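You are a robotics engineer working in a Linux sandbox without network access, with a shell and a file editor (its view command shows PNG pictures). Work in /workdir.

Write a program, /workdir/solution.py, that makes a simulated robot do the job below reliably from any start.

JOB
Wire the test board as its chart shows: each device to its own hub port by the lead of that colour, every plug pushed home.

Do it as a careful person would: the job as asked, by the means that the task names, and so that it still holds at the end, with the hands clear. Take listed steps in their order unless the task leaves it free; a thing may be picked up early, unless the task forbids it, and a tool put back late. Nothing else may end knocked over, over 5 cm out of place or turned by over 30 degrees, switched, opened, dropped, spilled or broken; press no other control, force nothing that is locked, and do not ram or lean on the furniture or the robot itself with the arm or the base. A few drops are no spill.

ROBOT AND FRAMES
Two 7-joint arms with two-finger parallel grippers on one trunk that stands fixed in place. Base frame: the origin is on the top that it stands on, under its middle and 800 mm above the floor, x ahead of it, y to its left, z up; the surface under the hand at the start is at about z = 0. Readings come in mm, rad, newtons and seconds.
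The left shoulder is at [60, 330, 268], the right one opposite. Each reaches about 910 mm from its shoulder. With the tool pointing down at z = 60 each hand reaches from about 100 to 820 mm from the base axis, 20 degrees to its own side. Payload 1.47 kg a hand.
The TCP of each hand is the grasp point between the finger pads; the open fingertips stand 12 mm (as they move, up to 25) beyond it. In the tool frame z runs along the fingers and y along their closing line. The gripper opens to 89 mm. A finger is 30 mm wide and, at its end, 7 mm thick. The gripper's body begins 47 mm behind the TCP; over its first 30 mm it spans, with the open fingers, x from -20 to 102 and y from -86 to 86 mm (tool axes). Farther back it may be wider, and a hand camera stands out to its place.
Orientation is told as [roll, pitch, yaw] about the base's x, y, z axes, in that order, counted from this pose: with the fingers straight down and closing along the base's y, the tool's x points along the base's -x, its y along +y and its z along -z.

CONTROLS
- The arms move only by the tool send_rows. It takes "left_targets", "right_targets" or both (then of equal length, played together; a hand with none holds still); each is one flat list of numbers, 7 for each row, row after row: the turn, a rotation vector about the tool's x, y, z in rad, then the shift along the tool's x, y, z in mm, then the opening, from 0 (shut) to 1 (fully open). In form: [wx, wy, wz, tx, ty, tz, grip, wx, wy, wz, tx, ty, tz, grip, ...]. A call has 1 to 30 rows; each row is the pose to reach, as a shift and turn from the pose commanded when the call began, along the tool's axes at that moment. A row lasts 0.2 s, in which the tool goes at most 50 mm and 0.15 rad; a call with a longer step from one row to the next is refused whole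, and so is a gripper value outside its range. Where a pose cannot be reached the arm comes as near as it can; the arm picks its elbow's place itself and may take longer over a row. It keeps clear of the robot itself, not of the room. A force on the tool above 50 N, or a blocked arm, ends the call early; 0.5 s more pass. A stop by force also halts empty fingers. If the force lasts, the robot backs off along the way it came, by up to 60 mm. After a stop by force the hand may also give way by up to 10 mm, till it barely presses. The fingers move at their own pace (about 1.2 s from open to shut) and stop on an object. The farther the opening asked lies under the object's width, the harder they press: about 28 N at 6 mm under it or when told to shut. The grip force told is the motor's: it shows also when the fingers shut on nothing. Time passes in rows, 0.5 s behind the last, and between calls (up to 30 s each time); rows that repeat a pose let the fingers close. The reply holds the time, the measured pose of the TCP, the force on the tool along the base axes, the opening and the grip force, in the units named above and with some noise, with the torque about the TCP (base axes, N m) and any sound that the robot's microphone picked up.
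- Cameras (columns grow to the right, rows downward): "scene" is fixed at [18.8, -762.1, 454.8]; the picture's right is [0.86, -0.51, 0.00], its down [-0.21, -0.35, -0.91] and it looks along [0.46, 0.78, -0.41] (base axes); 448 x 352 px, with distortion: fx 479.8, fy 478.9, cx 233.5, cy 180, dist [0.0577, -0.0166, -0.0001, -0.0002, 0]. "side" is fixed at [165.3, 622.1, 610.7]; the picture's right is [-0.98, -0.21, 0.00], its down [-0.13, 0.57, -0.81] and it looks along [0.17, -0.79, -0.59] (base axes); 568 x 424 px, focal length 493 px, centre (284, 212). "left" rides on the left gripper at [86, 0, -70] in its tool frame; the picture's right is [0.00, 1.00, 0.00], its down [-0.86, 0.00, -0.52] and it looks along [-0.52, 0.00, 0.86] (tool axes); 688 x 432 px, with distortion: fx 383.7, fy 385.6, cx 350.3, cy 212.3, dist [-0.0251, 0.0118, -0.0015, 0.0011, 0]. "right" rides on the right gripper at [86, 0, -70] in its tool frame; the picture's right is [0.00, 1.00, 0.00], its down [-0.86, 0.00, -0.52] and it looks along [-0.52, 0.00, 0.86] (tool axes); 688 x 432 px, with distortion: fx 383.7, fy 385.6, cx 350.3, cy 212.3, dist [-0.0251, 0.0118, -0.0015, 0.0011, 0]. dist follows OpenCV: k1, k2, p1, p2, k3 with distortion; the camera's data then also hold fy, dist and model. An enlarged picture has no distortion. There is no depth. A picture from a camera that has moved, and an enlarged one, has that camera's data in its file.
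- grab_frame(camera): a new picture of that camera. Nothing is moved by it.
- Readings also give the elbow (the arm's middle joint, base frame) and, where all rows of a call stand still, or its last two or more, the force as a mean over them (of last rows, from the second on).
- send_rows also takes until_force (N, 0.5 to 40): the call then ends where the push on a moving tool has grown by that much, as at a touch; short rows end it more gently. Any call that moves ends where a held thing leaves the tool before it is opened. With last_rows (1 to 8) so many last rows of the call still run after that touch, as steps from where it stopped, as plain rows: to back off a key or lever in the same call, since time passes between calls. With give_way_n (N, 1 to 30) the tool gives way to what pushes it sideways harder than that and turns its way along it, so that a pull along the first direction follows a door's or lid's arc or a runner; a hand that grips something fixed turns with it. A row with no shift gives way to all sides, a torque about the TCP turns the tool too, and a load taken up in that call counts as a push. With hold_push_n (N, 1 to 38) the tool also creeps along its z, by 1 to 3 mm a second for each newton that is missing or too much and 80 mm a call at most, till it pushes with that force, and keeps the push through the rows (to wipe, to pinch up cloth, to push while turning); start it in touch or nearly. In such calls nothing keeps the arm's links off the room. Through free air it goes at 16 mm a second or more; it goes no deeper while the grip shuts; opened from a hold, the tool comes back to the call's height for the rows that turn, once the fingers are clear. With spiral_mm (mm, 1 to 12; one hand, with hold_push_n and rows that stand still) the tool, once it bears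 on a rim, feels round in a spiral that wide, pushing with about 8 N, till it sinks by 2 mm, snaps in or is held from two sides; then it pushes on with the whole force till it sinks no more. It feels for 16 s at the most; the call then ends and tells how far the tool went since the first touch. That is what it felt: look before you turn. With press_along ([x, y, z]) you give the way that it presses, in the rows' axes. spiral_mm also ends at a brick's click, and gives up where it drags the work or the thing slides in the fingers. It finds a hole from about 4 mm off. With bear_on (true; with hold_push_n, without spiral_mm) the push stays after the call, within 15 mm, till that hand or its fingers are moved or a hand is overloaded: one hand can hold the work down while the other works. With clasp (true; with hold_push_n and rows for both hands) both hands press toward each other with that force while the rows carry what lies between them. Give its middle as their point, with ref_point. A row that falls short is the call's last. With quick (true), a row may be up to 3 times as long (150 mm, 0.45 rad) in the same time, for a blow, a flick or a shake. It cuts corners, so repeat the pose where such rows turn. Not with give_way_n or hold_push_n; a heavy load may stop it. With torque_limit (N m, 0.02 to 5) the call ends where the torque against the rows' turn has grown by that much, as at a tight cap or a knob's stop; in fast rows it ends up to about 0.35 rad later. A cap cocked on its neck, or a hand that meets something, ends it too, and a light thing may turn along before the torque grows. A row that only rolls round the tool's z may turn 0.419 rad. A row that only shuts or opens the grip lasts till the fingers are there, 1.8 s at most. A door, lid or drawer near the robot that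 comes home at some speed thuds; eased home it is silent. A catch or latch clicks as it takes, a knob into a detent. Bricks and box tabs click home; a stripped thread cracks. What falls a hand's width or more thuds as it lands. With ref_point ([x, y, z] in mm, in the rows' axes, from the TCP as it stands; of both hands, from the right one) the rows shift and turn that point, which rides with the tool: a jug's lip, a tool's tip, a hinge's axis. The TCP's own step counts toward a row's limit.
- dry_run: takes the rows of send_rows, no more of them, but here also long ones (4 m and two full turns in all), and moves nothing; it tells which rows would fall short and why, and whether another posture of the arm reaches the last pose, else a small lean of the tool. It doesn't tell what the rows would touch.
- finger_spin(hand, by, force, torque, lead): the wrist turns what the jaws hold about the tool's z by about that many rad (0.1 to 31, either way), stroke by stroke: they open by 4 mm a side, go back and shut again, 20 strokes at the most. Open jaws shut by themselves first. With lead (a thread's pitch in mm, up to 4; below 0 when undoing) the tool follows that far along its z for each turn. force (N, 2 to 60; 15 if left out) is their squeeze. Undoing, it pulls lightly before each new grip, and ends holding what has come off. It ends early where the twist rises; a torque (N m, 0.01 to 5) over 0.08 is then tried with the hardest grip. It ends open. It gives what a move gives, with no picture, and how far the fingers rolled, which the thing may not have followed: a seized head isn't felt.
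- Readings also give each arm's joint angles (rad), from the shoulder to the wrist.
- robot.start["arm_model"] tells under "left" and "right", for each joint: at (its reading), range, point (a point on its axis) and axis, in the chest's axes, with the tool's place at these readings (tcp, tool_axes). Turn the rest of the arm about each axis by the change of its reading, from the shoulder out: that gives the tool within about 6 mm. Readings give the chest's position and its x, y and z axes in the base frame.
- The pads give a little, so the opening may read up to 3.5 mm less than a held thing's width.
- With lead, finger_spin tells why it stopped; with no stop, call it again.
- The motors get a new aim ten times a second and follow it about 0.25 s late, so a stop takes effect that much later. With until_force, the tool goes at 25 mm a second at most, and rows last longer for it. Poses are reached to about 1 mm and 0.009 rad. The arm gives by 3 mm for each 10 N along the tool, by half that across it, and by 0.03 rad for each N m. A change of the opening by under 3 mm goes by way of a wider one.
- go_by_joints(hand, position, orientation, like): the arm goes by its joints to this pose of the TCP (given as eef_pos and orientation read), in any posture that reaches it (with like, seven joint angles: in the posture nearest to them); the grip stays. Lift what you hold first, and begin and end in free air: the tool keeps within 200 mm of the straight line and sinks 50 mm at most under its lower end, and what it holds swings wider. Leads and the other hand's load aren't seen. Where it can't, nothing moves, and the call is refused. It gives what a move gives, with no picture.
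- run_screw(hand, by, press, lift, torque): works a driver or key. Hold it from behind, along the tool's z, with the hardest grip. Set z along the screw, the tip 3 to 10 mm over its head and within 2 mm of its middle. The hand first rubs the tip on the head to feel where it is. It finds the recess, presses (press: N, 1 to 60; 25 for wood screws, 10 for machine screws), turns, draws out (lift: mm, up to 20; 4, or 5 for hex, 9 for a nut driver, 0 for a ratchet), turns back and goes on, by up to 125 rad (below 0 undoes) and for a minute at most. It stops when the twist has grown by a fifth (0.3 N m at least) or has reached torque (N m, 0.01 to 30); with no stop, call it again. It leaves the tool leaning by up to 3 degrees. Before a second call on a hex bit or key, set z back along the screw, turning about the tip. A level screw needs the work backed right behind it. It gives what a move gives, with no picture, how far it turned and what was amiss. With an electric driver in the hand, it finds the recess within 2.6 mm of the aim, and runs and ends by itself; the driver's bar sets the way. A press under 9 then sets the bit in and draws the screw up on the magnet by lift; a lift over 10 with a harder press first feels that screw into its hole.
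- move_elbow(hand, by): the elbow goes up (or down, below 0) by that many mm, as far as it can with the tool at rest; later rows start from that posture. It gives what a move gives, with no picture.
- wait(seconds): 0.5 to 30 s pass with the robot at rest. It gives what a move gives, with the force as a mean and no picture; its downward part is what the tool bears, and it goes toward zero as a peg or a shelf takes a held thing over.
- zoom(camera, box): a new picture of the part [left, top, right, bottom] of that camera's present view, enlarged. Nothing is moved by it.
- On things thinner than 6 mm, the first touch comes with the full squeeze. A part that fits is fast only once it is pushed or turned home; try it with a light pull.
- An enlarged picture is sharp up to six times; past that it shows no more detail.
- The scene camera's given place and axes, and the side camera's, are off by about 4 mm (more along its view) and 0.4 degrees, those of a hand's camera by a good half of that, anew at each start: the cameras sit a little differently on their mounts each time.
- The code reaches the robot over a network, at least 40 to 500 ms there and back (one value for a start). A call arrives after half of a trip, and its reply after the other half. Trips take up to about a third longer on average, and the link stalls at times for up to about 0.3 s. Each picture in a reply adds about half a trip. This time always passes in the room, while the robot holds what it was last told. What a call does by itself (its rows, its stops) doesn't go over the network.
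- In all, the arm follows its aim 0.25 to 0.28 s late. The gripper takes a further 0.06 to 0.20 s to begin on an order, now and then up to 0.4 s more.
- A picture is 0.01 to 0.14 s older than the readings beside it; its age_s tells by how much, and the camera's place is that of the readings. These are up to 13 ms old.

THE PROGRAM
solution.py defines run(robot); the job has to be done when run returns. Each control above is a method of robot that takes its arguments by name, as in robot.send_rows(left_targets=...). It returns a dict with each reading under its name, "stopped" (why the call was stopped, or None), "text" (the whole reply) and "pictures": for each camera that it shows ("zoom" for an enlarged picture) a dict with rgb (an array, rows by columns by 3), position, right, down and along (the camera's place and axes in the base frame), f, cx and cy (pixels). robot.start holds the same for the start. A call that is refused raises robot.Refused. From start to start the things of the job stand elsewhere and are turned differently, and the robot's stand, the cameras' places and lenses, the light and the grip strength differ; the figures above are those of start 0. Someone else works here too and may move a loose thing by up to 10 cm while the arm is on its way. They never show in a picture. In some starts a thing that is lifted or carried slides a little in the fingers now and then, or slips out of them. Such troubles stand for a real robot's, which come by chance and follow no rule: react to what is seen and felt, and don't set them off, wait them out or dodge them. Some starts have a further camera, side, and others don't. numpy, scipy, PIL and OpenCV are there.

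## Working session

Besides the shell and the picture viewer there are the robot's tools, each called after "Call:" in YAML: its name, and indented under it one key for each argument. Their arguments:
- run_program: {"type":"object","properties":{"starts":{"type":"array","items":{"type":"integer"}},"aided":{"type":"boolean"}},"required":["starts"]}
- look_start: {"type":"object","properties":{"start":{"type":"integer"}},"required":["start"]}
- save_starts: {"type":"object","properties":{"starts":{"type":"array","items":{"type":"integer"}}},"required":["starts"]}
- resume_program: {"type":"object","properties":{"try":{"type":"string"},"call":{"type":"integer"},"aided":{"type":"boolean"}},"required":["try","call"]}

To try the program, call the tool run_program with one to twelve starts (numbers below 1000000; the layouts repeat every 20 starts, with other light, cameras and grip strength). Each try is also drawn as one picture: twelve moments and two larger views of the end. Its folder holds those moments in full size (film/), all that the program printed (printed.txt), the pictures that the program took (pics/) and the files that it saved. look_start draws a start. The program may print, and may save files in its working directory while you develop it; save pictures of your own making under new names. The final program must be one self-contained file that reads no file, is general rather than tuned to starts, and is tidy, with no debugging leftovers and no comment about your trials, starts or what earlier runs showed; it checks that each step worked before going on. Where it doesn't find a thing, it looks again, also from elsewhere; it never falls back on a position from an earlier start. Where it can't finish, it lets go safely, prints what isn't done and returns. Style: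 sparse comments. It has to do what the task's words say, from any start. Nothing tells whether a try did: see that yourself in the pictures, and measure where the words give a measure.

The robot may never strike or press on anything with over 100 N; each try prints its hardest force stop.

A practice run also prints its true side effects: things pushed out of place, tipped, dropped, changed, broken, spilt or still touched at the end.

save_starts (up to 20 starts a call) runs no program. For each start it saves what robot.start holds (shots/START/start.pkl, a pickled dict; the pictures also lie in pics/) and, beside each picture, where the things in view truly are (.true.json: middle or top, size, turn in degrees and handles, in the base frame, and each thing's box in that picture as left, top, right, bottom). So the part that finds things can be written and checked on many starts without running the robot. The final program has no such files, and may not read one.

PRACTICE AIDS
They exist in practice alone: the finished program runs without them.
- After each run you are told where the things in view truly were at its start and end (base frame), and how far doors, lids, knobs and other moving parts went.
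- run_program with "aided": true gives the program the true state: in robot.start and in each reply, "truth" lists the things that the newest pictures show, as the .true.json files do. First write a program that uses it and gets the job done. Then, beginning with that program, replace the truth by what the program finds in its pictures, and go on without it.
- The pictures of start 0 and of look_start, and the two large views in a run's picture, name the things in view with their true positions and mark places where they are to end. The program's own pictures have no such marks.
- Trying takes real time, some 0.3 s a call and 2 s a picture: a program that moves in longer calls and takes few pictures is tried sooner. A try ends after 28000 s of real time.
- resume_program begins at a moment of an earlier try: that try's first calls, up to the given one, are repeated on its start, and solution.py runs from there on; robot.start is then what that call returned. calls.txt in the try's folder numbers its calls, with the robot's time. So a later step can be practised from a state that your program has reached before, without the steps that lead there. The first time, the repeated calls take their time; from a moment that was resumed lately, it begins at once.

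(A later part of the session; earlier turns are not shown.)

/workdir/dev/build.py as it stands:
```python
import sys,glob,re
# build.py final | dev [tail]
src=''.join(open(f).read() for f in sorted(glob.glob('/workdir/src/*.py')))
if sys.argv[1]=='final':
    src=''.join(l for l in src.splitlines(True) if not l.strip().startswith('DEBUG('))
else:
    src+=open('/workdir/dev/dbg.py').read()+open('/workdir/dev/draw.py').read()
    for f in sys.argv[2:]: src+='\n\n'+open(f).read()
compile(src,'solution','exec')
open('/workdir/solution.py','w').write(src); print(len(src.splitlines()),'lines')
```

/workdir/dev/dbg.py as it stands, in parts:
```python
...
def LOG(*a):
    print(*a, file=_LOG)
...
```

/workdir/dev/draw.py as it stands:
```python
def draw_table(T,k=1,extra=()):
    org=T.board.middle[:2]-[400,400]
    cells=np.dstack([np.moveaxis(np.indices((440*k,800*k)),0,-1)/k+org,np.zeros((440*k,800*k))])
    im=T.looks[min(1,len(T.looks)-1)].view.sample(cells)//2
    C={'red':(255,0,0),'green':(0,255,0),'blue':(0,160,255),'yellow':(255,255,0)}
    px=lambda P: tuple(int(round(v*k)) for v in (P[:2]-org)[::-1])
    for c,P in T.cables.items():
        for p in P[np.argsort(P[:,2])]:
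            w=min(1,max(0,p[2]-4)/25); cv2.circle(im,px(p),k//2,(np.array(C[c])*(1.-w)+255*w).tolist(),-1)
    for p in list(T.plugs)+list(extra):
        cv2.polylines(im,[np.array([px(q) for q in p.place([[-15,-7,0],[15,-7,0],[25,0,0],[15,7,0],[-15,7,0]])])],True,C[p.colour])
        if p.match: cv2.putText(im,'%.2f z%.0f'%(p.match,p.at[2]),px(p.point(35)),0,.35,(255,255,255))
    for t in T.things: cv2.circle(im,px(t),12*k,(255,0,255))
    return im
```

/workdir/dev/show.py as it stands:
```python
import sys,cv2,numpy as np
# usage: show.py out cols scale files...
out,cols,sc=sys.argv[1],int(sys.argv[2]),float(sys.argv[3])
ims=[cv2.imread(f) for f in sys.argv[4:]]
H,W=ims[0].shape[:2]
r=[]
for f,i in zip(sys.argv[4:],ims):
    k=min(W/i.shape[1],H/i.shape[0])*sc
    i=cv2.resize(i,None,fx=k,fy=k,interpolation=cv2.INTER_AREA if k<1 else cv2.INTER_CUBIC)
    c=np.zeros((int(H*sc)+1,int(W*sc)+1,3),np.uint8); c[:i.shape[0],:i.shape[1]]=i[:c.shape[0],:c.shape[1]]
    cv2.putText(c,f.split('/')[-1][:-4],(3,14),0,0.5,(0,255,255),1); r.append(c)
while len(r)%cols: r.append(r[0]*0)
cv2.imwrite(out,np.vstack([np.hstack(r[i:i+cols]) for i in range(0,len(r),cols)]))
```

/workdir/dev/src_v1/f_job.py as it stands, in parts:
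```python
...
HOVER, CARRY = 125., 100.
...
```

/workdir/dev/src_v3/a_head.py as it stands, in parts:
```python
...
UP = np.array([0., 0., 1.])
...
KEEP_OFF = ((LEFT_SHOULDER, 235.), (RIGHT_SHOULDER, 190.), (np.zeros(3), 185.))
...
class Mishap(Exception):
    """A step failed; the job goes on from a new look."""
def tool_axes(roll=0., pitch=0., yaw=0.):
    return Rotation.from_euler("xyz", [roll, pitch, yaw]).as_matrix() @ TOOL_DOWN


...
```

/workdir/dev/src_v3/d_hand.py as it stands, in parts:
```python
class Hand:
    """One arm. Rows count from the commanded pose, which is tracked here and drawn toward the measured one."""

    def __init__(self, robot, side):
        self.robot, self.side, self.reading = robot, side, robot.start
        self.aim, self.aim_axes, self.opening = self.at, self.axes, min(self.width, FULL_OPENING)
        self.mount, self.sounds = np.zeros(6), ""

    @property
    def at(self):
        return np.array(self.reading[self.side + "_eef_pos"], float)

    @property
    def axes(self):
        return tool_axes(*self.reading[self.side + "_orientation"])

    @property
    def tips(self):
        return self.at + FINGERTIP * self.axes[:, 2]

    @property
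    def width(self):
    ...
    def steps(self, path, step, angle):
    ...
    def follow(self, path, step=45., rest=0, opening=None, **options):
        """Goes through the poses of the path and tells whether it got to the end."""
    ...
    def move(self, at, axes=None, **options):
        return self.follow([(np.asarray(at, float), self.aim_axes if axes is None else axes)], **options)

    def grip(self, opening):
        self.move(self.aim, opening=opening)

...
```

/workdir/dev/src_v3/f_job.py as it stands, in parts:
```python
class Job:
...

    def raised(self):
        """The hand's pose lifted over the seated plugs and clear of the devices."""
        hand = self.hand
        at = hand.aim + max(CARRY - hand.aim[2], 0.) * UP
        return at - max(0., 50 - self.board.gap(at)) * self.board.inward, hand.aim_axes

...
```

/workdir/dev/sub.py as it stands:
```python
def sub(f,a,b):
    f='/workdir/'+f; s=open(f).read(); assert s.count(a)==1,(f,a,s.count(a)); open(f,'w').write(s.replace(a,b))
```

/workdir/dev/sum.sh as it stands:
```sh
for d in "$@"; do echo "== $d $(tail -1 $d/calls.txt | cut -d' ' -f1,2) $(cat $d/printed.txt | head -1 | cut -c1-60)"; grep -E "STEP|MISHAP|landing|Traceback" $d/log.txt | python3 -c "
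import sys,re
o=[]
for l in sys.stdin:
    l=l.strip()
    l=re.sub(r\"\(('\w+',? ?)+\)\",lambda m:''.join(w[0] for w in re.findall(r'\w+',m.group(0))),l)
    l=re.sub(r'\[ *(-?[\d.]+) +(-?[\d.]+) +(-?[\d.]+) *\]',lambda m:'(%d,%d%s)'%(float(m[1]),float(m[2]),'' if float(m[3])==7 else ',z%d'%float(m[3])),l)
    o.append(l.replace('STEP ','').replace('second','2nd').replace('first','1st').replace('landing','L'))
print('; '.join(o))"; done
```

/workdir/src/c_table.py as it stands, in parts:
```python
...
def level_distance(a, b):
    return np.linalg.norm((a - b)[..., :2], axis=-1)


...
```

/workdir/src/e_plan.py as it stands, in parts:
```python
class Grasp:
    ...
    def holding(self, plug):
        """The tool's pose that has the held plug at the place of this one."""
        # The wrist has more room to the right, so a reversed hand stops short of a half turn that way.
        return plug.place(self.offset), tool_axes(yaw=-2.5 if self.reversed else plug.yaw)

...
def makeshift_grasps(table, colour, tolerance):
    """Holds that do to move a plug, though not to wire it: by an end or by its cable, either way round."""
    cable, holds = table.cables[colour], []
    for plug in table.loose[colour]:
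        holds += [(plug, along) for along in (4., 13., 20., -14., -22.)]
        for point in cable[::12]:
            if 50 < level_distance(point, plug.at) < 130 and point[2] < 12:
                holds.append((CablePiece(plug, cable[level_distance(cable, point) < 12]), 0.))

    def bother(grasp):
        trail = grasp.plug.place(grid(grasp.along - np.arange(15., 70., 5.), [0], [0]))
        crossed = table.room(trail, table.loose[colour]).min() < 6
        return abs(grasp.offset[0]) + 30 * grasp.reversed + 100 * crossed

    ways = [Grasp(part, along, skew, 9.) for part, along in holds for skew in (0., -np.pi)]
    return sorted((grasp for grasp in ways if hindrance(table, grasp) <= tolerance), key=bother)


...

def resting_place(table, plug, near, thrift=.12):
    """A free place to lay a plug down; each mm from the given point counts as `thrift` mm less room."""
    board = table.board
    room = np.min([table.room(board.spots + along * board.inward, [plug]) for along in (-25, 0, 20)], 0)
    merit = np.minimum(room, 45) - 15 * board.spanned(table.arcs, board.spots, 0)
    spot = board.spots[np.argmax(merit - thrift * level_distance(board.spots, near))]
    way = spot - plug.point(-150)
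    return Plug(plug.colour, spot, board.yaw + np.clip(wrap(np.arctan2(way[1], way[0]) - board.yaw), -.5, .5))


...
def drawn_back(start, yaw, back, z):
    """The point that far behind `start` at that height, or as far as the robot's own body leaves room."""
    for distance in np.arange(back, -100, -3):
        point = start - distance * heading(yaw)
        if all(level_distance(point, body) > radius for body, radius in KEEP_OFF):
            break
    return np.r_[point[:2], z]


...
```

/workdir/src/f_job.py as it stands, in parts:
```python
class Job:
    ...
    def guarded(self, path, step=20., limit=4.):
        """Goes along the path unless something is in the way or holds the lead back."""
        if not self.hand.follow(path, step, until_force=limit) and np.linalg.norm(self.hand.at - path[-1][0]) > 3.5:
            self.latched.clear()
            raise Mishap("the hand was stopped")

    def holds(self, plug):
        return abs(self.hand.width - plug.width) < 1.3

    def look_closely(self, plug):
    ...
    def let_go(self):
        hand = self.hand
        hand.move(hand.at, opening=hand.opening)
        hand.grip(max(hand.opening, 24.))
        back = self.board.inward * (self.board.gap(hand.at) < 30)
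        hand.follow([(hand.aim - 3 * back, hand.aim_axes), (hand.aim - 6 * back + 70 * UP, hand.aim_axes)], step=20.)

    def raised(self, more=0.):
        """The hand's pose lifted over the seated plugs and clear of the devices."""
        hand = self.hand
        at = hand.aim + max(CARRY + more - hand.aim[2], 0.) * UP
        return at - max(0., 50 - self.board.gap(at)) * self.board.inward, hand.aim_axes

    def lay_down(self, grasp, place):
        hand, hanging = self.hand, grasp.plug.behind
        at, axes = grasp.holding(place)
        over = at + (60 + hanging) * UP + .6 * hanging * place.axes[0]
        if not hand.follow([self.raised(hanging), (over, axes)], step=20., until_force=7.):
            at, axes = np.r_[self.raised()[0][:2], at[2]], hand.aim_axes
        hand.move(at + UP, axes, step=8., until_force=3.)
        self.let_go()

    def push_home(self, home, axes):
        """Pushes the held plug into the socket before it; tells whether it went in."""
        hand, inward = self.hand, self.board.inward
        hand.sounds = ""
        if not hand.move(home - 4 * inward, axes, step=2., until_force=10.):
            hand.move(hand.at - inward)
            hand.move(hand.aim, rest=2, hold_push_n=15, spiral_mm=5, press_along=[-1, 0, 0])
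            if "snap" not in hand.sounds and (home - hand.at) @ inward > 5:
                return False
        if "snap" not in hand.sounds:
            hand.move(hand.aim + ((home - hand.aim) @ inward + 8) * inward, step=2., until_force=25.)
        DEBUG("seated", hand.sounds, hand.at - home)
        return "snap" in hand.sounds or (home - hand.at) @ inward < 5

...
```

```bash
cd /workdir && python3 dev/show.py v/a.png 4 0.5 $(ls runs/016_start*/table*.png | grep -vE "start1/table025|start7/table025|start5/table014|start5/table031|start1/table028"); grep -A12 "STEP draw yellow" runs/016_start1/log.txt | cut -c1-330 | tail -7
```

```text
   mv 50.2 r [ 240.1 -280.7   25.2] rpy [ 0.   -0.01  0.21] err [ 0.   0.1 -0.1] [-0. -1. -0.] F [ 0.1 -0.1  0.1] w 4.2  
   mv 58.8 r [ 208.3 -305.8  206.1] rpy [0.   0.   0.17] err [24.2 19.7  8. ] [   0.   -0. -118.] F [ 0.  -0.5  0.1] w 4.2 {'until_force': 7.0} ["right hand out of reach, approached as far as the arm can: row 11 (row 11: the arm would meet the robot's body; short by 4.0 mm and 0.017 rad)"]
   mv 61.2 r [ 232.5 -286.1   31.6] rpy [0.   0.   0.18] err [  0.2  -0.7 166.8] [-2.  2. -2.] F [ 0.7  0.8 -0.4] w 4.2 {'until_force': 3.0} ["right hand out of reach, approached as far as the arm can: row 3 (row 3: the arm would meet the robot's body; short by 8.0 mm and 0.0 rad)"]
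   mv 62.0 r [ 232.7 -286.8  198.4] rpy [0.   0.   0.18] err [0.1 0.  0.2] [ 2. -0. -0.] F [ 1.2  0.7 -0.8] w 4.2  
   mv 63.2 r [ 232.8 -286.8  198.5] rpy [0.   0.   0.18] err [0.1 0.  0. ] [ 1.  0. -0.] F [-0.3  0.1  0.3] w 24.1  ['heard: thud']
   mv 64.8 r [ 232.8 -286.8  268.5] rpy [0.   0.   0.18] err [-0.9 -0.2 -0.1] [-1. -2. -0.] F [0.  0.5 0. ] w 24.1  
KIND 1 yellow True
```

View /workdir/v/a.png

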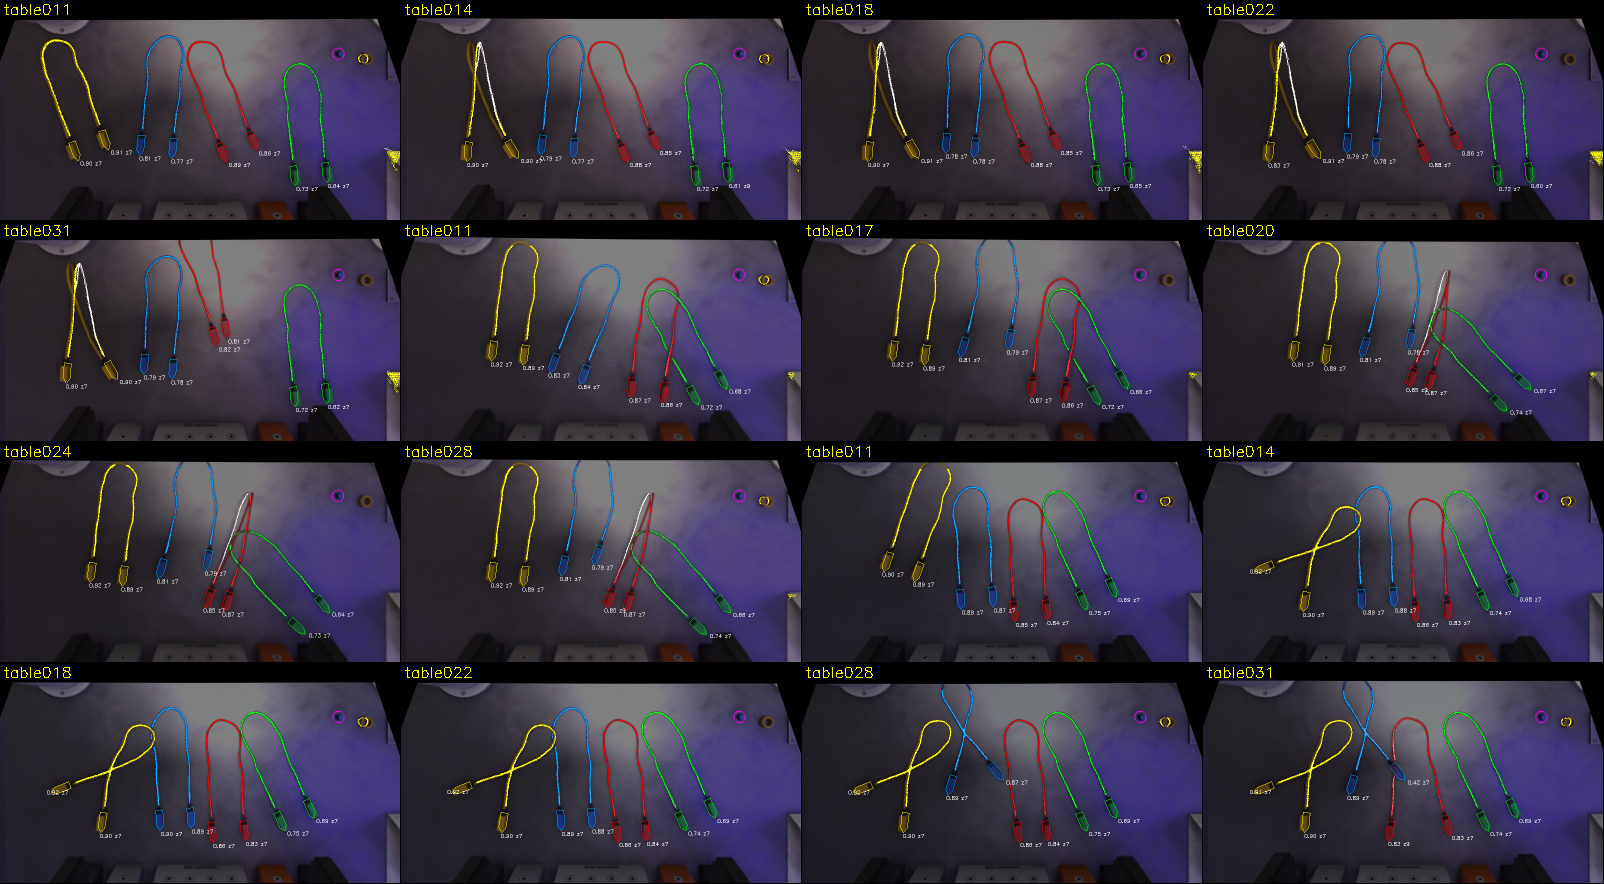

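```bash
cd /workdir && cat > /tmp/p5.py <<'EOF'
exec(open('/workdir/dev/sub.py').read())
f='src/f_job.py'; e='src/e_plan.py'
sub(e,"if 50 < level_distance(point, plug.at) < 130 and","if 45 < level_distance(point, plug.at) < 90 and")
sub(e,'''    spot = board.spots[np.argmax(merit - thrift * level_distance(board.spots, near))]
''','''    merit -= 1000 * near_robot(board.spots - plug.behind * board.inward)
    spot = board.spots[np.argmax(merit - thrift * level_distance(board.spots, near))]
''')
sub(e,'''def resting_place(''','''def near_robot(points):
    return np.any([level_distance(points, body) < radius for body, radius in KEEP_OFF], 0)


def resting_place(''')
sub(e,"        if all(level_distance(point, body) > radius for body, radius in KEEP_OFF):\n","        if not near_robot(point):\n")
sub(f,'''    def raised(self, more=0.):''','''    def raised(self):''')
sub(f,"max(CARRY + more - hand.aim[2], 0.)","max(CARRY - hand.aim[2], 0.)")
s=open(f).read()
a=s.index('    def lay_down(');b=s.index('    def push_home(')
s=s[:a]+'''    def lay_down(self, grasp, place):
        """Sets what is held down at that place, or where the hand is if something holds it back."""
        hand = self.hand
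        at, axes = grasp.holding(place)
        if not hand.follow([self.raised(), (at + 60 * UP, axes)], step=20., until_force=7.):
            at, axes = drawn_back(self.raised()[0], self.board.yaw, 0, at[2]), tool_axes(yaw=hand.yaw)
        for _ in range(3):
            if hand.move(at + UP, axes, step=8., until_force=3.) or hand.at[2] < at[2] + 20:
                break
        self.let_go()

'''+s[b:]
open(f,'w').write(s)
sub('src/d_hand.py','''    @property
    def tips(self):''','''    @property
    def yaw(self):
        return self.reading[self.side + "_orientation"][2]

    @property
    def tips(self):''')
sub(f,"        return abs(self.hand.width - plug.width) < 1.3\n","        return -1.3 - 1.2 * bool(plug.behind) < self.hand.width - plug.width < 1.3\n")
sub(f,"        return -1.3 - 1.2 * bool(plug.behind) < self.hand.width - plug.width < 1.3\n","        return -2.5 < self.hand.width - plug.width < 1.3\n")
EOF
python3 /tmp/p5.py && grep -hE "mv" runs/01[234]*/log.txt | grep -oE " w [0-9.]+" | awk '$2<18{print $2}' | sort -n | uniq -c | tr '\n' ' '; grep -l "isn't held" runs/*/log.txt
```

```text
      8 13.6      72 13.7     266 13.8     426 13.9     399 14.0     285 14.1     165 14.2      47 14.3      10 14.5       4 14.6       1 15.3 runs/013_start118/log.txt
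```

```bash
cd /workdir && cat > dev/x2.py <<'EOF'
_guarded = Job.guarded
def _slippy(self, path, step=20., limit=4.):
    import os, re
    if not hasattr(self, 'rng'):
        self.rng = np.random.default_rng(int(re.search(r'start(\d+)', os.getcwd()).group(1))); self.count = 0
        self.when = set(self.rng.choice(16, 2, replace=False))
    if limit == 4.:
        self.count += 1
        if self.count - 1 in self.when:
            poses = self.hand.steps(path, step, .13)
            self.hand.follow(poses[:self.rng.integers(2, len(poses))], step, until_force=limit)
            LOG('STEP SLIP', self.hand.at.round())
            self.hand.grip(30.); self.hand.grip(0.)
            self.latched.clear()
            raise Mishap('slipped')
    return _guarded(self, path, step, limit)
Job.guarded = _slippy
EOF
python3 dev/build.py dev dev/x2.py
```

```text
1260 lines
```

Call:
run_program:
  starts: [203,205,209,212,214,216,217,218]
  aided: true

```text
start 203: the program ran to its end; ended at 1032 s after 389 calls; force stops 0; side effects: none; picture: runs/017_start203/film.png
truly, at the start (base frame, mm): green lead middle [137.0, 50.0, 4.0]; green plug middle [261.0, 84.0, 8.0], turned -90.0 degrees; green plug middle [265.0, 20.0, 7.0], turned -89.0 degrees; red lead middle [266.0, 71.0, 3.0]; red plug middle [391.0, 110.0, 7.0], turned -87.0 degrees; red plug middle [395.0, 46.0, 7.0], turned -87.0 degrees; blue lead middle [222.0, -174.0, 3.0]; blue plug middle [306.0, -74.0, 7.0], turned -54.0 degrees; blue plug middle [344.0, -126.0, 7.0], turned -54.0 degrees; yellow lead middle [187.0, -310.0, 3.0]; yellow plug middle [282.0, -220.0, 7.0], turned -60.0 degrees; yellow plug middle [313.0, -276.0, 7.0], turned -60.0 degrees; blue chip capsule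 middle [162.0, 215.0, 6.0], turned 180.0 degrees; brass ballast ring middle [172.0, 265.0, 6.0], turned 180.0 degrees
truly, at the end (base frame, mm): green lead middle [330.0, 11.0, 28.0]; green plug middle [439.0, -79.0, 40.0], turned -90.0 degrees; green plug middle [439.0, 80.0, 40.0], turned -63.0 degrees; red lead middle [322.0, -101.0, 19.0]; red plug middle [439.0, -3.0, 40.0], turned -90.0 degrees; red plug middle [439.0, -200.0, 40.0], turned -91.0 degrees; blue lead middle [320.0, -201.0, 17.0]; blue plug middle [439.0, -117.0, 40.0], turned -90.0 degrees; blue plug middle [439.0, -285.0, 40.0], turned -90.0 degrees; yellow lead middle [323.0, 51.0, 21.0]; yellow plug middle [439.0, 165.0, 40.0], turned -90.0 degrees; yellow plug middle [438.0, -41.0, 39.0], turned -90.0 degrees; carrier leaflet middle [449.0, 520.0, 133.0], turned -90.0 degrees; numbered carrier body middle [168.0, 442.0, 15.0], turned -160.0 degrees; ribbed carrier foot middle [197.0, 510.0, 9.0], turned 180.0 degrees
All four leads are wired as the chart shows, every plug pushed home.

start 205: the program ran to its end; ended at 1131 s after 531 calls; force stops 0; side effects: none; picture: runs/017_start205/film.png
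truly, at the start (base frame, mm): green lead middle [273.0, 91.0, 4.0]; green plug middle [369.0, 180.0, 7.0], turned -63.0 degrees; green plug middle [399.0, 123.0, 7.0], turned -61.0 degrees; red lead middle [261.0, 51.0, 4.0]; red plug middle [391.0, 64.0, 8.0], turned -100.0 degrees; red plug middle [381.0, 0.0, 7.0], turned -97.0 degrees; blue lead middle [227.0, -78.0, 3.0]; blue plug middle [357.0, -93.0, 7.0], turned -111.0 degrees; blue plug middle [334.0, -153.0, 7.0], turned -111.0 degrees; yellow lead middle [188.0, -228.0, 3.0]; yellow plug middle [317.0, -212.0, 7.0], turned -97.0 degrees; yellow plug middle [309.0, -276.0, 7.0], turned -97.0 degrees; blue chip capsule middle [162.0, 215.0, 6.0], turned 180.0 degrees
truly, at the end (base frame, mm): green lead middle [318.0, 2.0, 19.0]; green plug middle [439.0, 80.0, 39.0], turned -90.0 degrees; green plug middle [439.0, -79.0, 40.0], turned -91.0 degrees; red lead middle [322.0, -102.0, 18.0]; red plug middle [439.0, -3.0, 40.0], turned -90.0 degrees; red plug middle [439.0, -200.0, 40.0], turned -91.0 degrees; blue lead middle [319.0, -201.0, 17.0]; blue plug middle [439.0, -117.0, 39.0], turned -90.0 degrees; blue plug middle [439.0, -285.0, 40.0], turned -90.0 degrees; yellow lead middle [328.0, 71.0, 27.0]; yellow plug middle [439.0, -41.0, 40.0], turned -90.0 degrees; yellow plug middle [438.0, 165.0, 39.0], turned 0.0 degrees; carrier leaflet middle [449.0, 520.0, 133.0], turned -90.0 degrees; blue chip capsule middle [162.0, 215.0, 6.0], turned 180.0 degrees; brass ballast ring middle [172.0, 265.0, 6.0], turned 180.0 degrees; red funnel insert middle [230.0, 445.0, 14.0], turned 180.0 degrees
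All four leads are wired as the chart shows, every plug pushed home.

start 209: the program ran to its end; ended at 1667 s after 620 calls; force stops 0; side effects: none; picture: runs/017_start209/film.png
truly, at the start (base frame, mm): green lead middle [133.0, 44.0, 3.0]; green plug middle [260.0, 74.0, 7.0], turned -91.0 degrees; green plug middle [259.0, 10.0, 7.0], turned -92.0 degrees; red lead middle [253.0, -12.0, 3.0]; red plug middle [367.0, 51.0, 7.0], turned -76.0 degrees; red plug middle [384.0, -11.0, 7.0], turned -75.0 degrees; blue lead middle [209.0, -154.0, 3.0]; blue plug middle [328.0, -100.0, 7.0], turned -80.0 degrees; blue plug middle [339.0, -163.0, 7.0], turned -80.0 degrees; yellow lead middle [278.0, -201.0, 3.0]; yellow plug middle [407.0, -170.0, 7.0], turned -124.0 degrees; yellow plug middle [371.0, -223.0, 7.0], turned -124.0 degrees; blue chip capsule middle [162.0, 215.0, 6.0], turned -180.0 degrees
truly, at the end (base frame, mm): green lead middle [334.0, 1.0, 21.0]; green plug middle [439.0, -79.0, 40.0], turned -90.0 degrees; green plug middle [439.0, 80.0, 40.0], turned -90.0 degrees; red lead middle [336.0, -98.0, 21.0]; red plug middle [439.0, -200.0, 40.0], turned -90.0 degrees; red plug middle [438.0, -3.0, 41.0], turned -90.0 degrees; blue lead middle [320.0, -202.0, 17.0]; blue plug middle [439.0, -117.0, 40.0], turned -90.0 degrees; blue plug middle [439.0, -285.0, 40.0], turned -90.0 degrees; yellow lead middle [337.0, 32.0, 23.0]; yellow plug middle [439.0, 165.0, 40.0], turned -90.0 degrees; yellow plug middle [439.0, -41.0, 40.0], turned -90.0 degrees; carrier leaflet middle [449.0, 520.0, 133.0], turned -90.0 degrees; red funnel insert middle [230.0, 445.0, 14.0], turned 180.0 degrees; numbered carrier body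 middle [168.0, 442.0, 15.0], turned -160.0 degrees
All four leads are wired as the chart shows, every plug pushed home.

start 212: the program ran to its end; ended at 768 s after 342 calls; force stops 0; side effects: none; picture: runs/017_start212/film.png
truly, at the start (base frame, mm): green lead middle [166.0, 98.0, 4.0]; green plug middle [289.0, 144.0, 7.0], turned -84.0 degrees; green plug middle [296.0, 80.0, 7.0], turned -84.0 degrees; red lead middle [282.0, 81.0, 3.0]; red plug middle [404.0, 129.0, 7.0], turned -83.0 degrees; red plug middle [412.0, 65.0, 7.0], turned -83.0 degrees; blue lead middle [239.0, -139.0, 4.0]; blue plug middle [366.0, -93.0, 7.0], turned -84.0 degrees; blue plug middle [364.0, -162.0, 7.0], turned -83.0 degrees; yellow lead middle [246.0, -217.0, 3.0]; yellow plug middle [377.0, -221.0, 7.0], turned -100.0 degrees; yellow plug middle [359.0, -281.0, 7.0], turned -107.0 degrees; blue chip capsule middle [162.0, 215.0, 6.0], turned 180.0 degrees; brass ballast ring middle [172.0, 265.0, 6.0], turned 180.0 degrees; carrier leaflet middle [449.0, 520.0, 133.0], turned -90.0 degrees
truly, at the end (base frame, mm): green lead middle [318.0, 0.0, 19.0]; green plug middle [439.0, 80.0, 40.0], turned -90.0 degrees; green plug middle [439.0, -79.0, 40.0], turned -90.0 degrees; red lead middle [322.0, -102.0, 18.0]; red plug middle [439.0, -3.0, 40.0], turned -90.0 degrees; red plug middle [439.0, -200.0, 40.0], turned -90.0 degrees; blue lead middle [320.0, -200.0, 17.0]; blue plug middle [439.0, -117.0, 40.0], turned -90.0 degrees; blue plug middle [439.0, -285.0, 40.0], turned -90.0 degrees; yellow lead middle [323.0, 60.0, 22.0]; yellow plug middle [439.0, 165.0, 40.0], turned -90.0 degrees; yellow plug middle [439.0, -41.0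, 40.0], turned -90.0 degrees; carrier leaflet middle [449.0, 520.0, 133.0], turned -90.0 degrees; blue chip capsule middle [162.0, 215.0, 6.0], turned 180.0 degrees; brass ballast ring middle [172.0, 265.0, 6.0], turned 180.0 degrees; red funnel insert middle [230.0, 445.0, 14.0], turned 180.0 degrees
All four leads are wired as the chart shows, every plug pushed home.

start 214: the program ran to its end; ended at 704 s after 297 calls; force stops 0; side effects: none; picture: runs/017_start214/film.png
truly, at the start (base frame, mm): green lead middle [169.0, -29.0, 3.0]; green plug middle [288.0, 25.0, 7.0], turned -80.0 degrees; green plug middle [299.0, -39.0, 7.0], turned -80.0 degrees; red lead middle [269.0, -93.0, 3.0]; red plug middle [404.0, -88.0, 7.0], turned -115.0 degrees; red plug middle [377.0, -146.0, 7.0], turned -115.0 degrees; blue lead middle [197.0, -258.0, 4.0]; blue plug middle [309.0, -200.0, 7.0], turned -80.0 degrees; blue plug middle [335.0, -273.0, 7.0], turned -83.0 degrees; yellow lead middle [210.0, -301.0, 4.0]; yellow plug middle [334.0, -340.0, 7.0], turned -123.0 degrees; yellow plug middle [300.0, -394.0, 7.0], turned -119.0 degrees; blue chip capsule middle [162.0, 115.0, 6.0], turned 180.0 degrees; brass ballast ring middle [172.0, 165.0, 6.0], turned 180.0 degrees
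truly, at the end (base frame, mm): green lead middle [318.0, -99.0, 19.0]; green plug middle [439.0, -20.0, 40.0], turned -90.0 degrees; green plug middle [439.0, -179.0, 40.0], turned -90.0 degrees; red lead middle [323.0, -212.0, 19.0]; red plug middle [439.0, -103.0, 40.0], turned -90.0 degrees; red plug middle [438.0, -300.0, 40.0], turned -91.0 degrees; blue lead middle [319.0, -306.0, 20.0]; blue plug middle [439.0, -217.0, 40.0], turned -122.0 degrees; blue plug middle [439.0, -385.0, 40.0], turned -90.0 degrees; yellow lead middle [323.0, -41.0, 21.0]; yellow plug middle [439.0, 65.0, 40.0], turned -90.0 degrees; yellow plug middle [438.0, -141.0, 41.0], turned -90.0 degrees; carrier leaflet middle [449.0, 420.0, 133.0], turned -90.0 degrees; blue chip capsule middle [162.0, 115.0, 6.0], turned 180.0 degrees; brass ballast ring middle [172.0, 165.0, 6.0], turned 180.0 degrees; red funnel insert middle [230.0, 345.0, 14.0], turned 180.0 degrees
All four leads are wired as the chart shows, every plug pushed home.

start 216: the program ran to its end; ended at 836 s after 378 calls; force stops 0; side effects: none; picture: runs/017_start216/film.png
truly, at the start (base frame, mm): green lead middle [153.0, 46.0, 4.0]; green plug middle [277.0, 87.0, 7.0], turned -86.0 degrees; green plug middle [282.0, 22.0, 7.0], turned -86.0 degrees; red lead middle [284.0, 88.0, 3.0]; red plug middle [414.0, 74.0, 7.0], turned -110.0 degrees; red plug middle [392.0, 14.0, 7.0], turned -110.0 degrees; blue lead middle [225.0, -97.0, 3.0]; blue plug middle [355.0, -111.0, 7.0], turned -111.0 degrees; blue plug middle [332.0, -171.0, 7.0], turned -111.0 degrees; yellow lead middle [174.0, -302.0, 3.0]; yellow plug middle [300.0, -268.0, 7.0], turned -89.0 degrees; yellow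 plug middle [301.0, -332.0, 7.0], turned -89.0 degrees; blue chip capsule middle [162.0, 165.0, 6.0], turned 180.0 degrees; brass ballast ring middle [172.0, 215.0, 6.0], turned 180.0 degrees
truly, at the end (base frame, mm): green lead middle [318.0, -50.0, 21.0]; green plug middle [439.0, -129.0, 40.0], turned 90.0 degrees; green plug middle [439.0, 30.0, 40.0], turned 90.0 degrees; red lead middle [328.0, -143.0, 27.0]; red plug middle [439.0, -250.0, 40.0], turned -90.0 degrees; red plug middle [438.0, -53.0, 39.0], turned -5.0 degrees; blue lead middle [319.0, -251.0, 17.0]; blue plug middle [439.0, -167.0, 40.0], turned -90.0 degrees; blue plug middle [438.0, -335.0, 38.0], turned -91.0 degrees; yellow lead middle [329.0, 19.0, 28.0]; yellow plug middle [439.0, -91.0, 40.0], turned -90.0 degrees; yellow plug middle [439.0, 115.0, 40.0], turned 78.0 degrees; carrier leaflet middle [449.0, 470.0, 133.0], turned -90.0 degrees; blue chip capsule middle [162.0, 165.0, 6.0], turned 180.0 degrees; red funnel insert middle [230.0, 395.0, 14.0], turned 180.0 degrees; brass ballast ring middle [172.0, 215.0, 6.0], turned 180.0 degrees
All four leads are wired as the chart shows, every plug pushed home.

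start 217: the program ran to its end; ended at 820 s after 376 calls; force stops 0; side effects: none; picture: runs/017_start217/film.png
truly, at the start (base frame, mm): green lead middle [144.0, 66.0, 3.0]; green plug middle [257.0, 130.0, 7.0], turned -75.0 degrees; green plug middle [274.0, 68.0, 7.0], turned -75.0 degrees; red lead middle [291.0, 31.0, 3.0]; red plug middle [407.0, 97.0, 7.0], turned -79.0 degrees; red plug middle [419.0, 34.0, 7.0], turned -79.0 degrees; blue lead middle [263.0, -222.0, 3.0]; blue plug middle [346.0, -121.0, 7.0], turned -56.0 degrees; blue plug middle [384.0, -173.0, 7.0], turned -55.0 degrees; yellow lead middle [153.0, -195.0, 4.0]; yellow plug middle [268.0, -132.0, 7.0], turned -76.0 degrees; yellow plug middle [284.0, -200.0, 7.0], turned -78.0 degrees; blue chip capsule middle [162.0, 215.0, 6.0], turned -180.0 degrees; brass ballast ring middle [172.0, 265.0, 6.0], turned 180.0 degrees
truly, at the end (base frame, mm): green lead middle [318.0, 2.0, 20.0]; green plug middle [439.0, 80.0, 40.0], turned -90.0 degrees; green plug middle [439.0, -79.0, 40.0], turned -90.0 degrees; red lead middle [322.0, -103.0, 21.0]; red plug middle [439.0, -3.0, 40.0], turned -90.0 degrees; red plug middle [439.0, -200.0, 40.0], turned -90.0 degrees; blue lead middle [328.0, -208.0, 28.0]; blue plug middle [439.0, -285.0, 40.0], turned 99.0 degrees; blue plug middle [439.0, -117.0, 40.0], turned -90.0 degrees; yellow lead middle [326.0, 63.0, 30.0]; yellow plug middle [438.0, 165.0, 41.0], turned 19.0 degrees; yellow plug middle [438.0, -41.0, 41.0], turned 89.0 degrees; carrier leaflet middle [449.0, 520.0, 133.0], turned -90.0 degrees; blue chip capsule middle [162.0, 215.0, 6.0], turned -180.0 degrees; red funnel insert middle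 [230.0, 445.0, 14.0], turned 180.0 degrees; brass ballast ring middle [172.0, 265.0, 6.0], turned 180.0 degrees
All four leads are wired as the chart shows, every plug pushed home.

start 218: the program ran to its end; ended at 1357 s after 548 calls; force stops 0; side effects: none; picture: runs/017_start218/film.png
truly, at the start (base frame, mm): green lead middle [203.0, 159.0, 3.0]; green plug middle [334.0, 137.0, 7.0], turned -117.0 degrees; green plug middle [305.0, 80.0, 7.0], turned -117.0 degrees; red lead middle [272.0, 27.0, 3.0]; red plug middle [401.0, 12.0, 7.0], turned -111.0 degrees; red plug middle [379.0, -48.0, 7.0], turned -111.0 degrees; blue lead middle [268.0, -174.0, 4.0]; blue plug middle [381.0, -118.0, 7.0], turned -75.0 degrees; blue plug middle [398.0, -180.0, 7.0], turned -75.0 degrees; yellow lead middle [186.0, -175.0, 3.0]; yellow plug middle [315.0, -192.0, 7.0], turned -112.0 degrees; yellow plug middle [292.0, -252.0, 7.0], turned -112.0 degrees; blue chip capsule middle [162.0, 215.0, 6.0], turned 180.0 degrees; brass ballast ring middle [172.0, 265.0, 6.0], turned 180.0 degrees; carrier leaflet middle [449.0, 520.0, 133.0], turned -90.0 degrees
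truly, at the end (base frame, mm): green lead middle [327.0, 6.0, 30.0]; green plug middle [439.0, -79.0, 40.0], turned -90.0 degrees; green plug middle [439.0, 80.0, 40.0], turned 141.0 degrees; red lead middle [322.0, -101.0, 19.0]; red plug middle [438.0, -3.0, 41.0], turned -90.0 degrees; red plug middle [439.0, -200.0, 40.0], turned -90.0 degrees; blue lead middle [321.0, -195.0, 16.0]; blue plug middle [439.0, -117.0, 40.0], turned -90.0 degrees; blue plug middle [439.0, -285.0, 40.0], turned -90.0 degrees; yellow lead middle [335.0, 62.0, 28.0]; yellow plug middle [439.0, -41.0, 40.0], turned -90.0 degrees; yellow plug middle [439.0, 165.0, 40.0], turned -94.0 degrees; carrier leaflet middle [449.0, 520.0, 133.0], turned -90.0 degrees; red funnel insert middle [230.0, 445.0, 14.0], turned 180.0 degrees; numbered carrier body middle [168.0, 442.0, 15.0], turned -160.0 degrees; ribbed carrier foot middle [197.0, 510.0, 9.0], turned 180.0 degrees
All four leads are wired as the chart shows, every plug pushed home.
```

```bash
cd /workdir; bash dev/sum.sh runs/017_start* | sed -e 's/All four.*//' -e 's/MISHAP /!/g' -e 's/the hand was stopped/stop/g' -e 's/; press /,p/g' -e 's/; L [0-9] ([-0-9,]*) [-0-9.]*/ L/g'
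```

```text
== runs/017_start203 389 1031.5 
1st brgy (344,-125); aside yellow (314,-274) (349,-384); 1st brgy (344,-125); aside yellow (283,-218) (349,-334); 1st brgy (344,-125) L; 2nd b (320,-123); 1st rgy (395,47) L; SLIP (293,67,z205); !slipped; 1st rgy (384,29) L; 2nd r (344,-18); 1st gy (380,134) L; 2nd g (319,63); SLIP (409,80,z72); !slipped; 2nd g None,p2; 2nd g None,p4; 2nd g None,p5; 2nd g None,p6; 2nd g None,p7; 2nd g None; 2nd g None; unplug 4 L; 2nd g (326,61); 1st y (354,-384) L; 2nd y (345,172)
== runs/017_start205 531 1130.5 
1st brgy (334,-152); aside yellow (310,-275) (349,-383); 1st brgy (334,-152); aside yellow (321,-211) (349,-333); 1st brgy (334,-152) L; 2nd b (321,-122); 1st rgy (382,1) L; 2nd r (330,-5); 1st gy (409,117) L; SLIP (349,86,z152); !slipped; 1st gy (391,93) L; 2nd g (324,80); 1st y (345,-382) L; SLIP (405,53,z546); !slipped; 1st y None,p1; 1st y None,p2; 1st y None,p4; 1st y None,p5; 1st y None,p6; 1st y None,p7; 1st y None; 1st y None; 1st y None; 1st y (373,47,z10); !stop; 1st y None; 1st y None; 1st y (363,51); !stop; 1st y None; draw yellow (363,51) -14 False; 1st y (361,125) L; 2nd y (321,152),p1,p2,p4,p5,p6,p7
== runs/017_start209 620 1666.1 
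1st brgy (328,-101); aside yellow (371,-224) (372,-385); 1st brgy (340,-164); aside yellow (397,-185) (397,-335); 1st brgy (340,-164) L; 2nd b (321,-128); 1st rgy (384,-11) L; SLIP (270,12,z327); !slipped; 1st rgy (354,61) L; 2nd r None,p5; 2nd r None,p7; 2nd r None; 2nd r None; draw red (299,-75,z1) -60 False; 2nd r (319,53,z9); !the plug didn't find its socket; 2nd r (333,35,z9); !the plug didn't find its socket; 2nd r (333,33,z9); SLIP (341,24,z100); !slipped; 2nd r (336,19,z8); !the plug didn't find its socket; 2nd r None,p5; 2nd r None,p6; 2nd r (334,18,z9); !the plug didn't find its socket; 2nd r None,p7; 2nd r None; 2nd r None; draw red (334,18,z9) 13 False; 2nd r None; 2nd r None; draw red (336,17,z9) 4 True; 2nd r None; 2nd r None; draw red (337,18,z9) 13 False; 2nd r None; 2nd r None; draw red (336,16,z9) 4 False; 2nd r None; 2nd r None; unplug 6 L; 2nd r (308,-13); 1st gy (262,71) L; 2nd g (322,58); 1st y (369,-388) L; 2nd y (325,110)
== runs/017_start212 342 767.5 
1st brgy (366,-160); aside yellow (360,-280) (360,-383); 1st brgy (366,-160); aside yellow (381,-220) (381,-333); 1st brgy (366,-160) L; SLIP (269,-152,z190); !slipped; 1st brgy (345,-210) L; 2nd b (323,-119); 1st rgy (414,66) L; 2nd r (335,-2); 1st gy (329,143) L; SLIP (264,74,z191); !slipped; 1st gy (322,128) L; 2nd g (323,80); 1st y (374,-394) L; 2nd y (340,167),p2,p5,p6,p7
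== runs/017_start214 297 703.5 
1st brgy (336,-273); aside yellow (301,-395) (350,-485); 1st brgy (334,-278); aside yellow (351,-338) (352,-435); 1st brgy (342,-279) L; SLIP (247,-284,z230); !slipped; 1st brgy (365,-256) L; SLIP (342,-275,z97); !slipped; 1st brgy (367,-271) L; 2nd b (312,-231,z9); 1st rgy (379,-146) L; 2nd r (320,-128); 1st gy (300,-39) L; 2nd g (321,-28); 1st y (320,-424) L; 2nd y (343,55),p5
== runs/017_start216 378 835.5 
1st brgy (333,-172); aside yellow (302,-332) (350,-435); 1st brgy (333,-171); aside yellow (305,-267) (350,-385); 1st brgy (332,-170) L; 2nd b (320,-173); 1st rgy (415,74) L; 2nd r (316,-68); 1st gy (290,-25) L; 2nd g (334,35); 1st y (354,-434) L; SLIP (381,-82,z125); !slipped; 1st y (337,111) L; SLIP (286,1,z262); !slipped; 1st y (335,46) L; 2nd y (326,100),p1,p2,p4,p5,p6,p7
== runs/017_start217 376 820.1 
1st brgy (384,-173); aside yellow (285,-200) (350,-385); 1st brgy (384,-173) L; 2nd b (305,-260); 1st rgy (421,33) L; 2nd r (325,-12); 1st gy (275,68) L; 2nd g (325,77); SLIP (392,79,z103); !slipped; 2nd g (419,69); 1st y (347,-383) L; SLIP (251,-134,z491); !slipped; 1st y (260,-133,z12) L; 2nd y (329,140),p1,p2,p3,p4,p5,p6,p7
== runs/017_start218 548 1357.0 
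1st brgy (399,-180); aside yellow (293,-253) (350,-385); 1st brgy (400,-180); aside yellow (329,-187) (350,-335); 1st brgy (401,-181) L; 2nd b (309,-165,z12); !the plug didn't find its socket; 2nd b (302,-99); 1st rgy (380,-48) L; 2nd r (326,-13); SLIP (368,-10,z99); !slipped; 2nd r (398,-10); 1st gy (335,136) L; 2nd g (315,52); 1st y None,p5; 1st y None,p6; 1st y None,p7; 1st y None; 1st y None; 1st y None; draw yellow (329,-364) 20 False; !stop; 1st y None; 1st y None; draw yellow (335,-312,z1) -47 False; !stop; 1st y None; draw yellow (328,-364) 20 False; 1st y None,p1; 1st y (292,-386) L; SLIP (408,132,z541); !slipped; 1st y None,p1; 1st y None,p2; 1st y None,p4; 1st y None,p5; 1st y None,p6; 1st y None,p7; 1st y None; 1st y None; draw yellow (367,134) -22 True; 1st y (364,127) L; 2nd y (323,158)
```

```bash
cd /workdir && grep -m1 -B16 "didn't find" runs/017_start218/log.txt | cut -c1-250 | sed -e 's/rpy//' ; echo; grep -m1 -B16 "didn't find" runs/017_start209/log.txt | cut -c1-250| sed -e 's/rpy//'
```

```text
close b 0.48 [ 2 -3 -3] -60 -> b 0.45 [-2 -2 -3] -71
   mv 246.7 r [ 301.2 -166.4   85.8]  [0.   0.   0.18] err [-2.   0.1  0.5] [-2.  2.  1.] F [1.2 0.1 0.3] w 30.8  
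   mv 249.3 r [ 301.2 -166.4   47.8]  [0.   0.   0.18] err [ 0.3  1.2 -0.3] [-2. -0.  1.] F [0.  0.  0.3] w 30.8 {'until_force': 3.0} 
   mv 250.8 r [ 301.2 -166.4   35.8]  [0.   0.   0.18] err [-0.7  0.5  0.2] [-2. -0.  1.] F [-0.5  0.3  0.8] w 30.8 {'until_force': 3.0} 
   mv 252.6 r [ 300.8 -166.1   35.9]  [0.   0.   0.18] err [-0.3  0.1  0.1] [-1. -0.  0.] F [ 0.8 -0.5  0.2] w 13.8  
   mv 262.2 r [ 410.5 -117.5   64.2]  [-0.01  0.    0.  ] err [ 0.3 -0.7  0.1] [ 5. -0. -0.] F [-0.4  0.1 -1. ] w 13.8 {'until_force': 4.0} 
   mv 263.8 r [ 416.5 -117.5   64.2]  [-0.01  0.    0.  ] err [-1.2  0.9  0.1] [ 2. -0. -0.] F [ 1.3  1.  -0.4] w 13.8  
   mv 266.6 r [ 430.5 -117.5   64.2]  [0.01 0.01 0.01] err [-6.5 -0.3 -0.5] [-5.  7. -5.] F [-1.4 -0.6 -0.1] w 13.8 {'until_force': 10.0} ["stopped in row 8 (right hand): the force on the tool changed by as much as was asked; the commanded pose no
   mv 267.7 r [ 423.  -117.8   63.7]  [ 0.   -0.    0.01] err [0.7 0.4 0.1] [ 5. -9. -0.] F [-1.6  1.3 -0.1] w 13.8  
   mv 284.4 r [ 423.4 -117.6   63.8]  [0.04 0.07 0.01] err [ 5.5 -1.   9.5] [-32.  73.  -5.] F [-1.8 -0.7 -0.4] w 13.8 {'hold_push_n': 15, 'spiral_mm': 5, 'press_along': [-1, 0, 0]} ['the right tool went since the first touch: [4.8, -1.1, 10.3]', 
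   mv 286.1 r [ 413.9 -118.6   73.3]  [0.04 0.08 0.01] err [ 0.2 -0.3  1. ] [-0.  2.  1.] F [-0.2 -0.3 -0.3] w 13.8  
   mv 292.9 r [ 290.2 -103.8   90.7]  [0.  0.  0.5] err [-1.5  0.2 -0.3] [-3.  0. -1.] F [ 0.2  0.1 -0.6] w 13.8 {'until_force': 7.0} 
   mv 296.5 r [ 290.2 -103.8   31.7]  [ 0.   -0.01  0.5 ] err [-0.1 -0.   2.3] [-0. -5. -1.] F [-0.1  0.1  0.8] w 13.8 {'until_force': 3.0} ["stopped in row 8 (right hand): the force on the tool changed by as much as was asked; the commanded pose 
   mv 297.7 r [ 290.1 -103.8   34. ]  [ 0.   -0.01  0.5 ] err [0. 0. 0.] [ 0.  0. -0.] F [ 0.4 -0.8 -0.3] w 13.8  
   mv 299.3 r [ 290.1 -103.8   34. ]  [ 0.   -0.01  0.5 ] err [0.  0.1 0. ] [ 0.  0. -0.] F [-0.5  0.   0.1] w 24.0  
   mv 301.3 r [ 290.1 -103.8  104. ]  [-0.01  0.    0.5 ] err [0.4 0.5 0.8] [ 5.  5. -0.] F [-0.3  0.4  0.1] w 24.0  
MISHAP the plug didn't find its socket

close r 0.79 [1 0 0] 1 -> r 0.85 [1 0 0] 0
   mv 575.0 r [317.7  49.4  82.6]  [0.   0.   1.24] err [ 0.5 -1.  -1. ] [-2.  2. -1.] F [-0.6 -0.4 -0.1] w 24.8  
   mv 577.7 r [317.7  49.4  44.6]  [0.   0.   1.24] err [-1.2  0.8  1.2] [ 0.  2. -1.] F [ 0.2  0.2 -0.6] w 24.8 {'until_force': 3.0} 
   mv 579.5 r [317.7  49.4  32.6]  [0.   0.   1.24] err [ 0.6 -0.7 -0.4] [ 0.  2. -1.] F [-0.8 -0.5 -0.1] w 24.8 {'until_force': 3.0} 
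   mv 581.4 r [318.   49.   32.3]  [0.   0.   1.24] err [ 0.4 -0.4 -0.2] [ 0.  1. -1.] F [-0.3 -0.4 -0.1] w 14.0  
   mv 590.8 r [410.5  -3.5  63.6]  [ 0.    0.   -0.01] err [-0.6 -0.6 -1.2] [-1. -0.  6.] F [ 1.   0.2 -0.7] w 14.0 {'until_force': 4.0} 
   mv 592.7 r [416.5  -3.5  63.6]  [ 0.    0.   -0.01] err [-0.7  0.1 -0.2] [-0. -0.  3.] F [-0.1  0.4  0. ] w 14.0  
   mv 595.4 r [430.5  -3.5  63.6]  [-0.    0.01  0.01] err [-4.7 -0.1 -0.9] [ 2.  9. -6.] F [-8.4 -2.3  2.3] w 14.0 {'until_force': 10.0} 
   mv 597.6 r [442.5  -3.5  63.6]  [-0.01  0.03  0.01] err [-15.9   0.7  -0.7] [ 10.  31. -13.] F [-26.9  -7.2   9. ] w 14.0 {'until_force': 25.0} 
seated  [-7.86  0.69 -0.75]
   mv 600.4 r [411.6  -2.8  62.9]  [0. 0. 0.] err [ 0.6 -0.6  0.1] [-2.  0. -2.] F [ 0.2 -0.2  0.4] w 14.0  
   mv 606.3 r [330.2  34.1  90.1]  [-0.   -0.01  0.51] err [ 0.5 -0.3  0.3] [ 2. -5. -6.] F [-0.6 -0.9 -1.4] w 14.0 {'until_force': 7.0} 
   mv 610.3 r [330.2  34.1  31.1]  [ 0.   -0.01  0.51] err [-1.   0.8  0.9] [-0. -7. -4.] F [-0.3  0.2  1.2] w 14.0 {'until_force': 3.0} ["stopped in row 8 (right hand): the force on the tool changed by as much as was asked; the commanded pose now
   mv 611.5 r [329.2  34.9  32. ]  [0.  0.  0.5] err [ 0.3 -0.2  0.1] [-2.  9.  2.] F [ 0.  -0.1  0.7] w 14.0  
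   mv 613.5 r [329.4  34.8  32. ]  [0.  0.  0.5] err [0.  0.  0.1] [-1.  3.  5.] F [-0.8  0.5  0.9] w 24.1  
   mv 615.6 r [329.4  34.8 102.1]  [0.  0.  0.5] err [ 0.1 -1.2 -0.9] [-0.  1.  2.] F [0.  0.  0.8] w 24.1  
MISHAP the plug didn't find its socket
```

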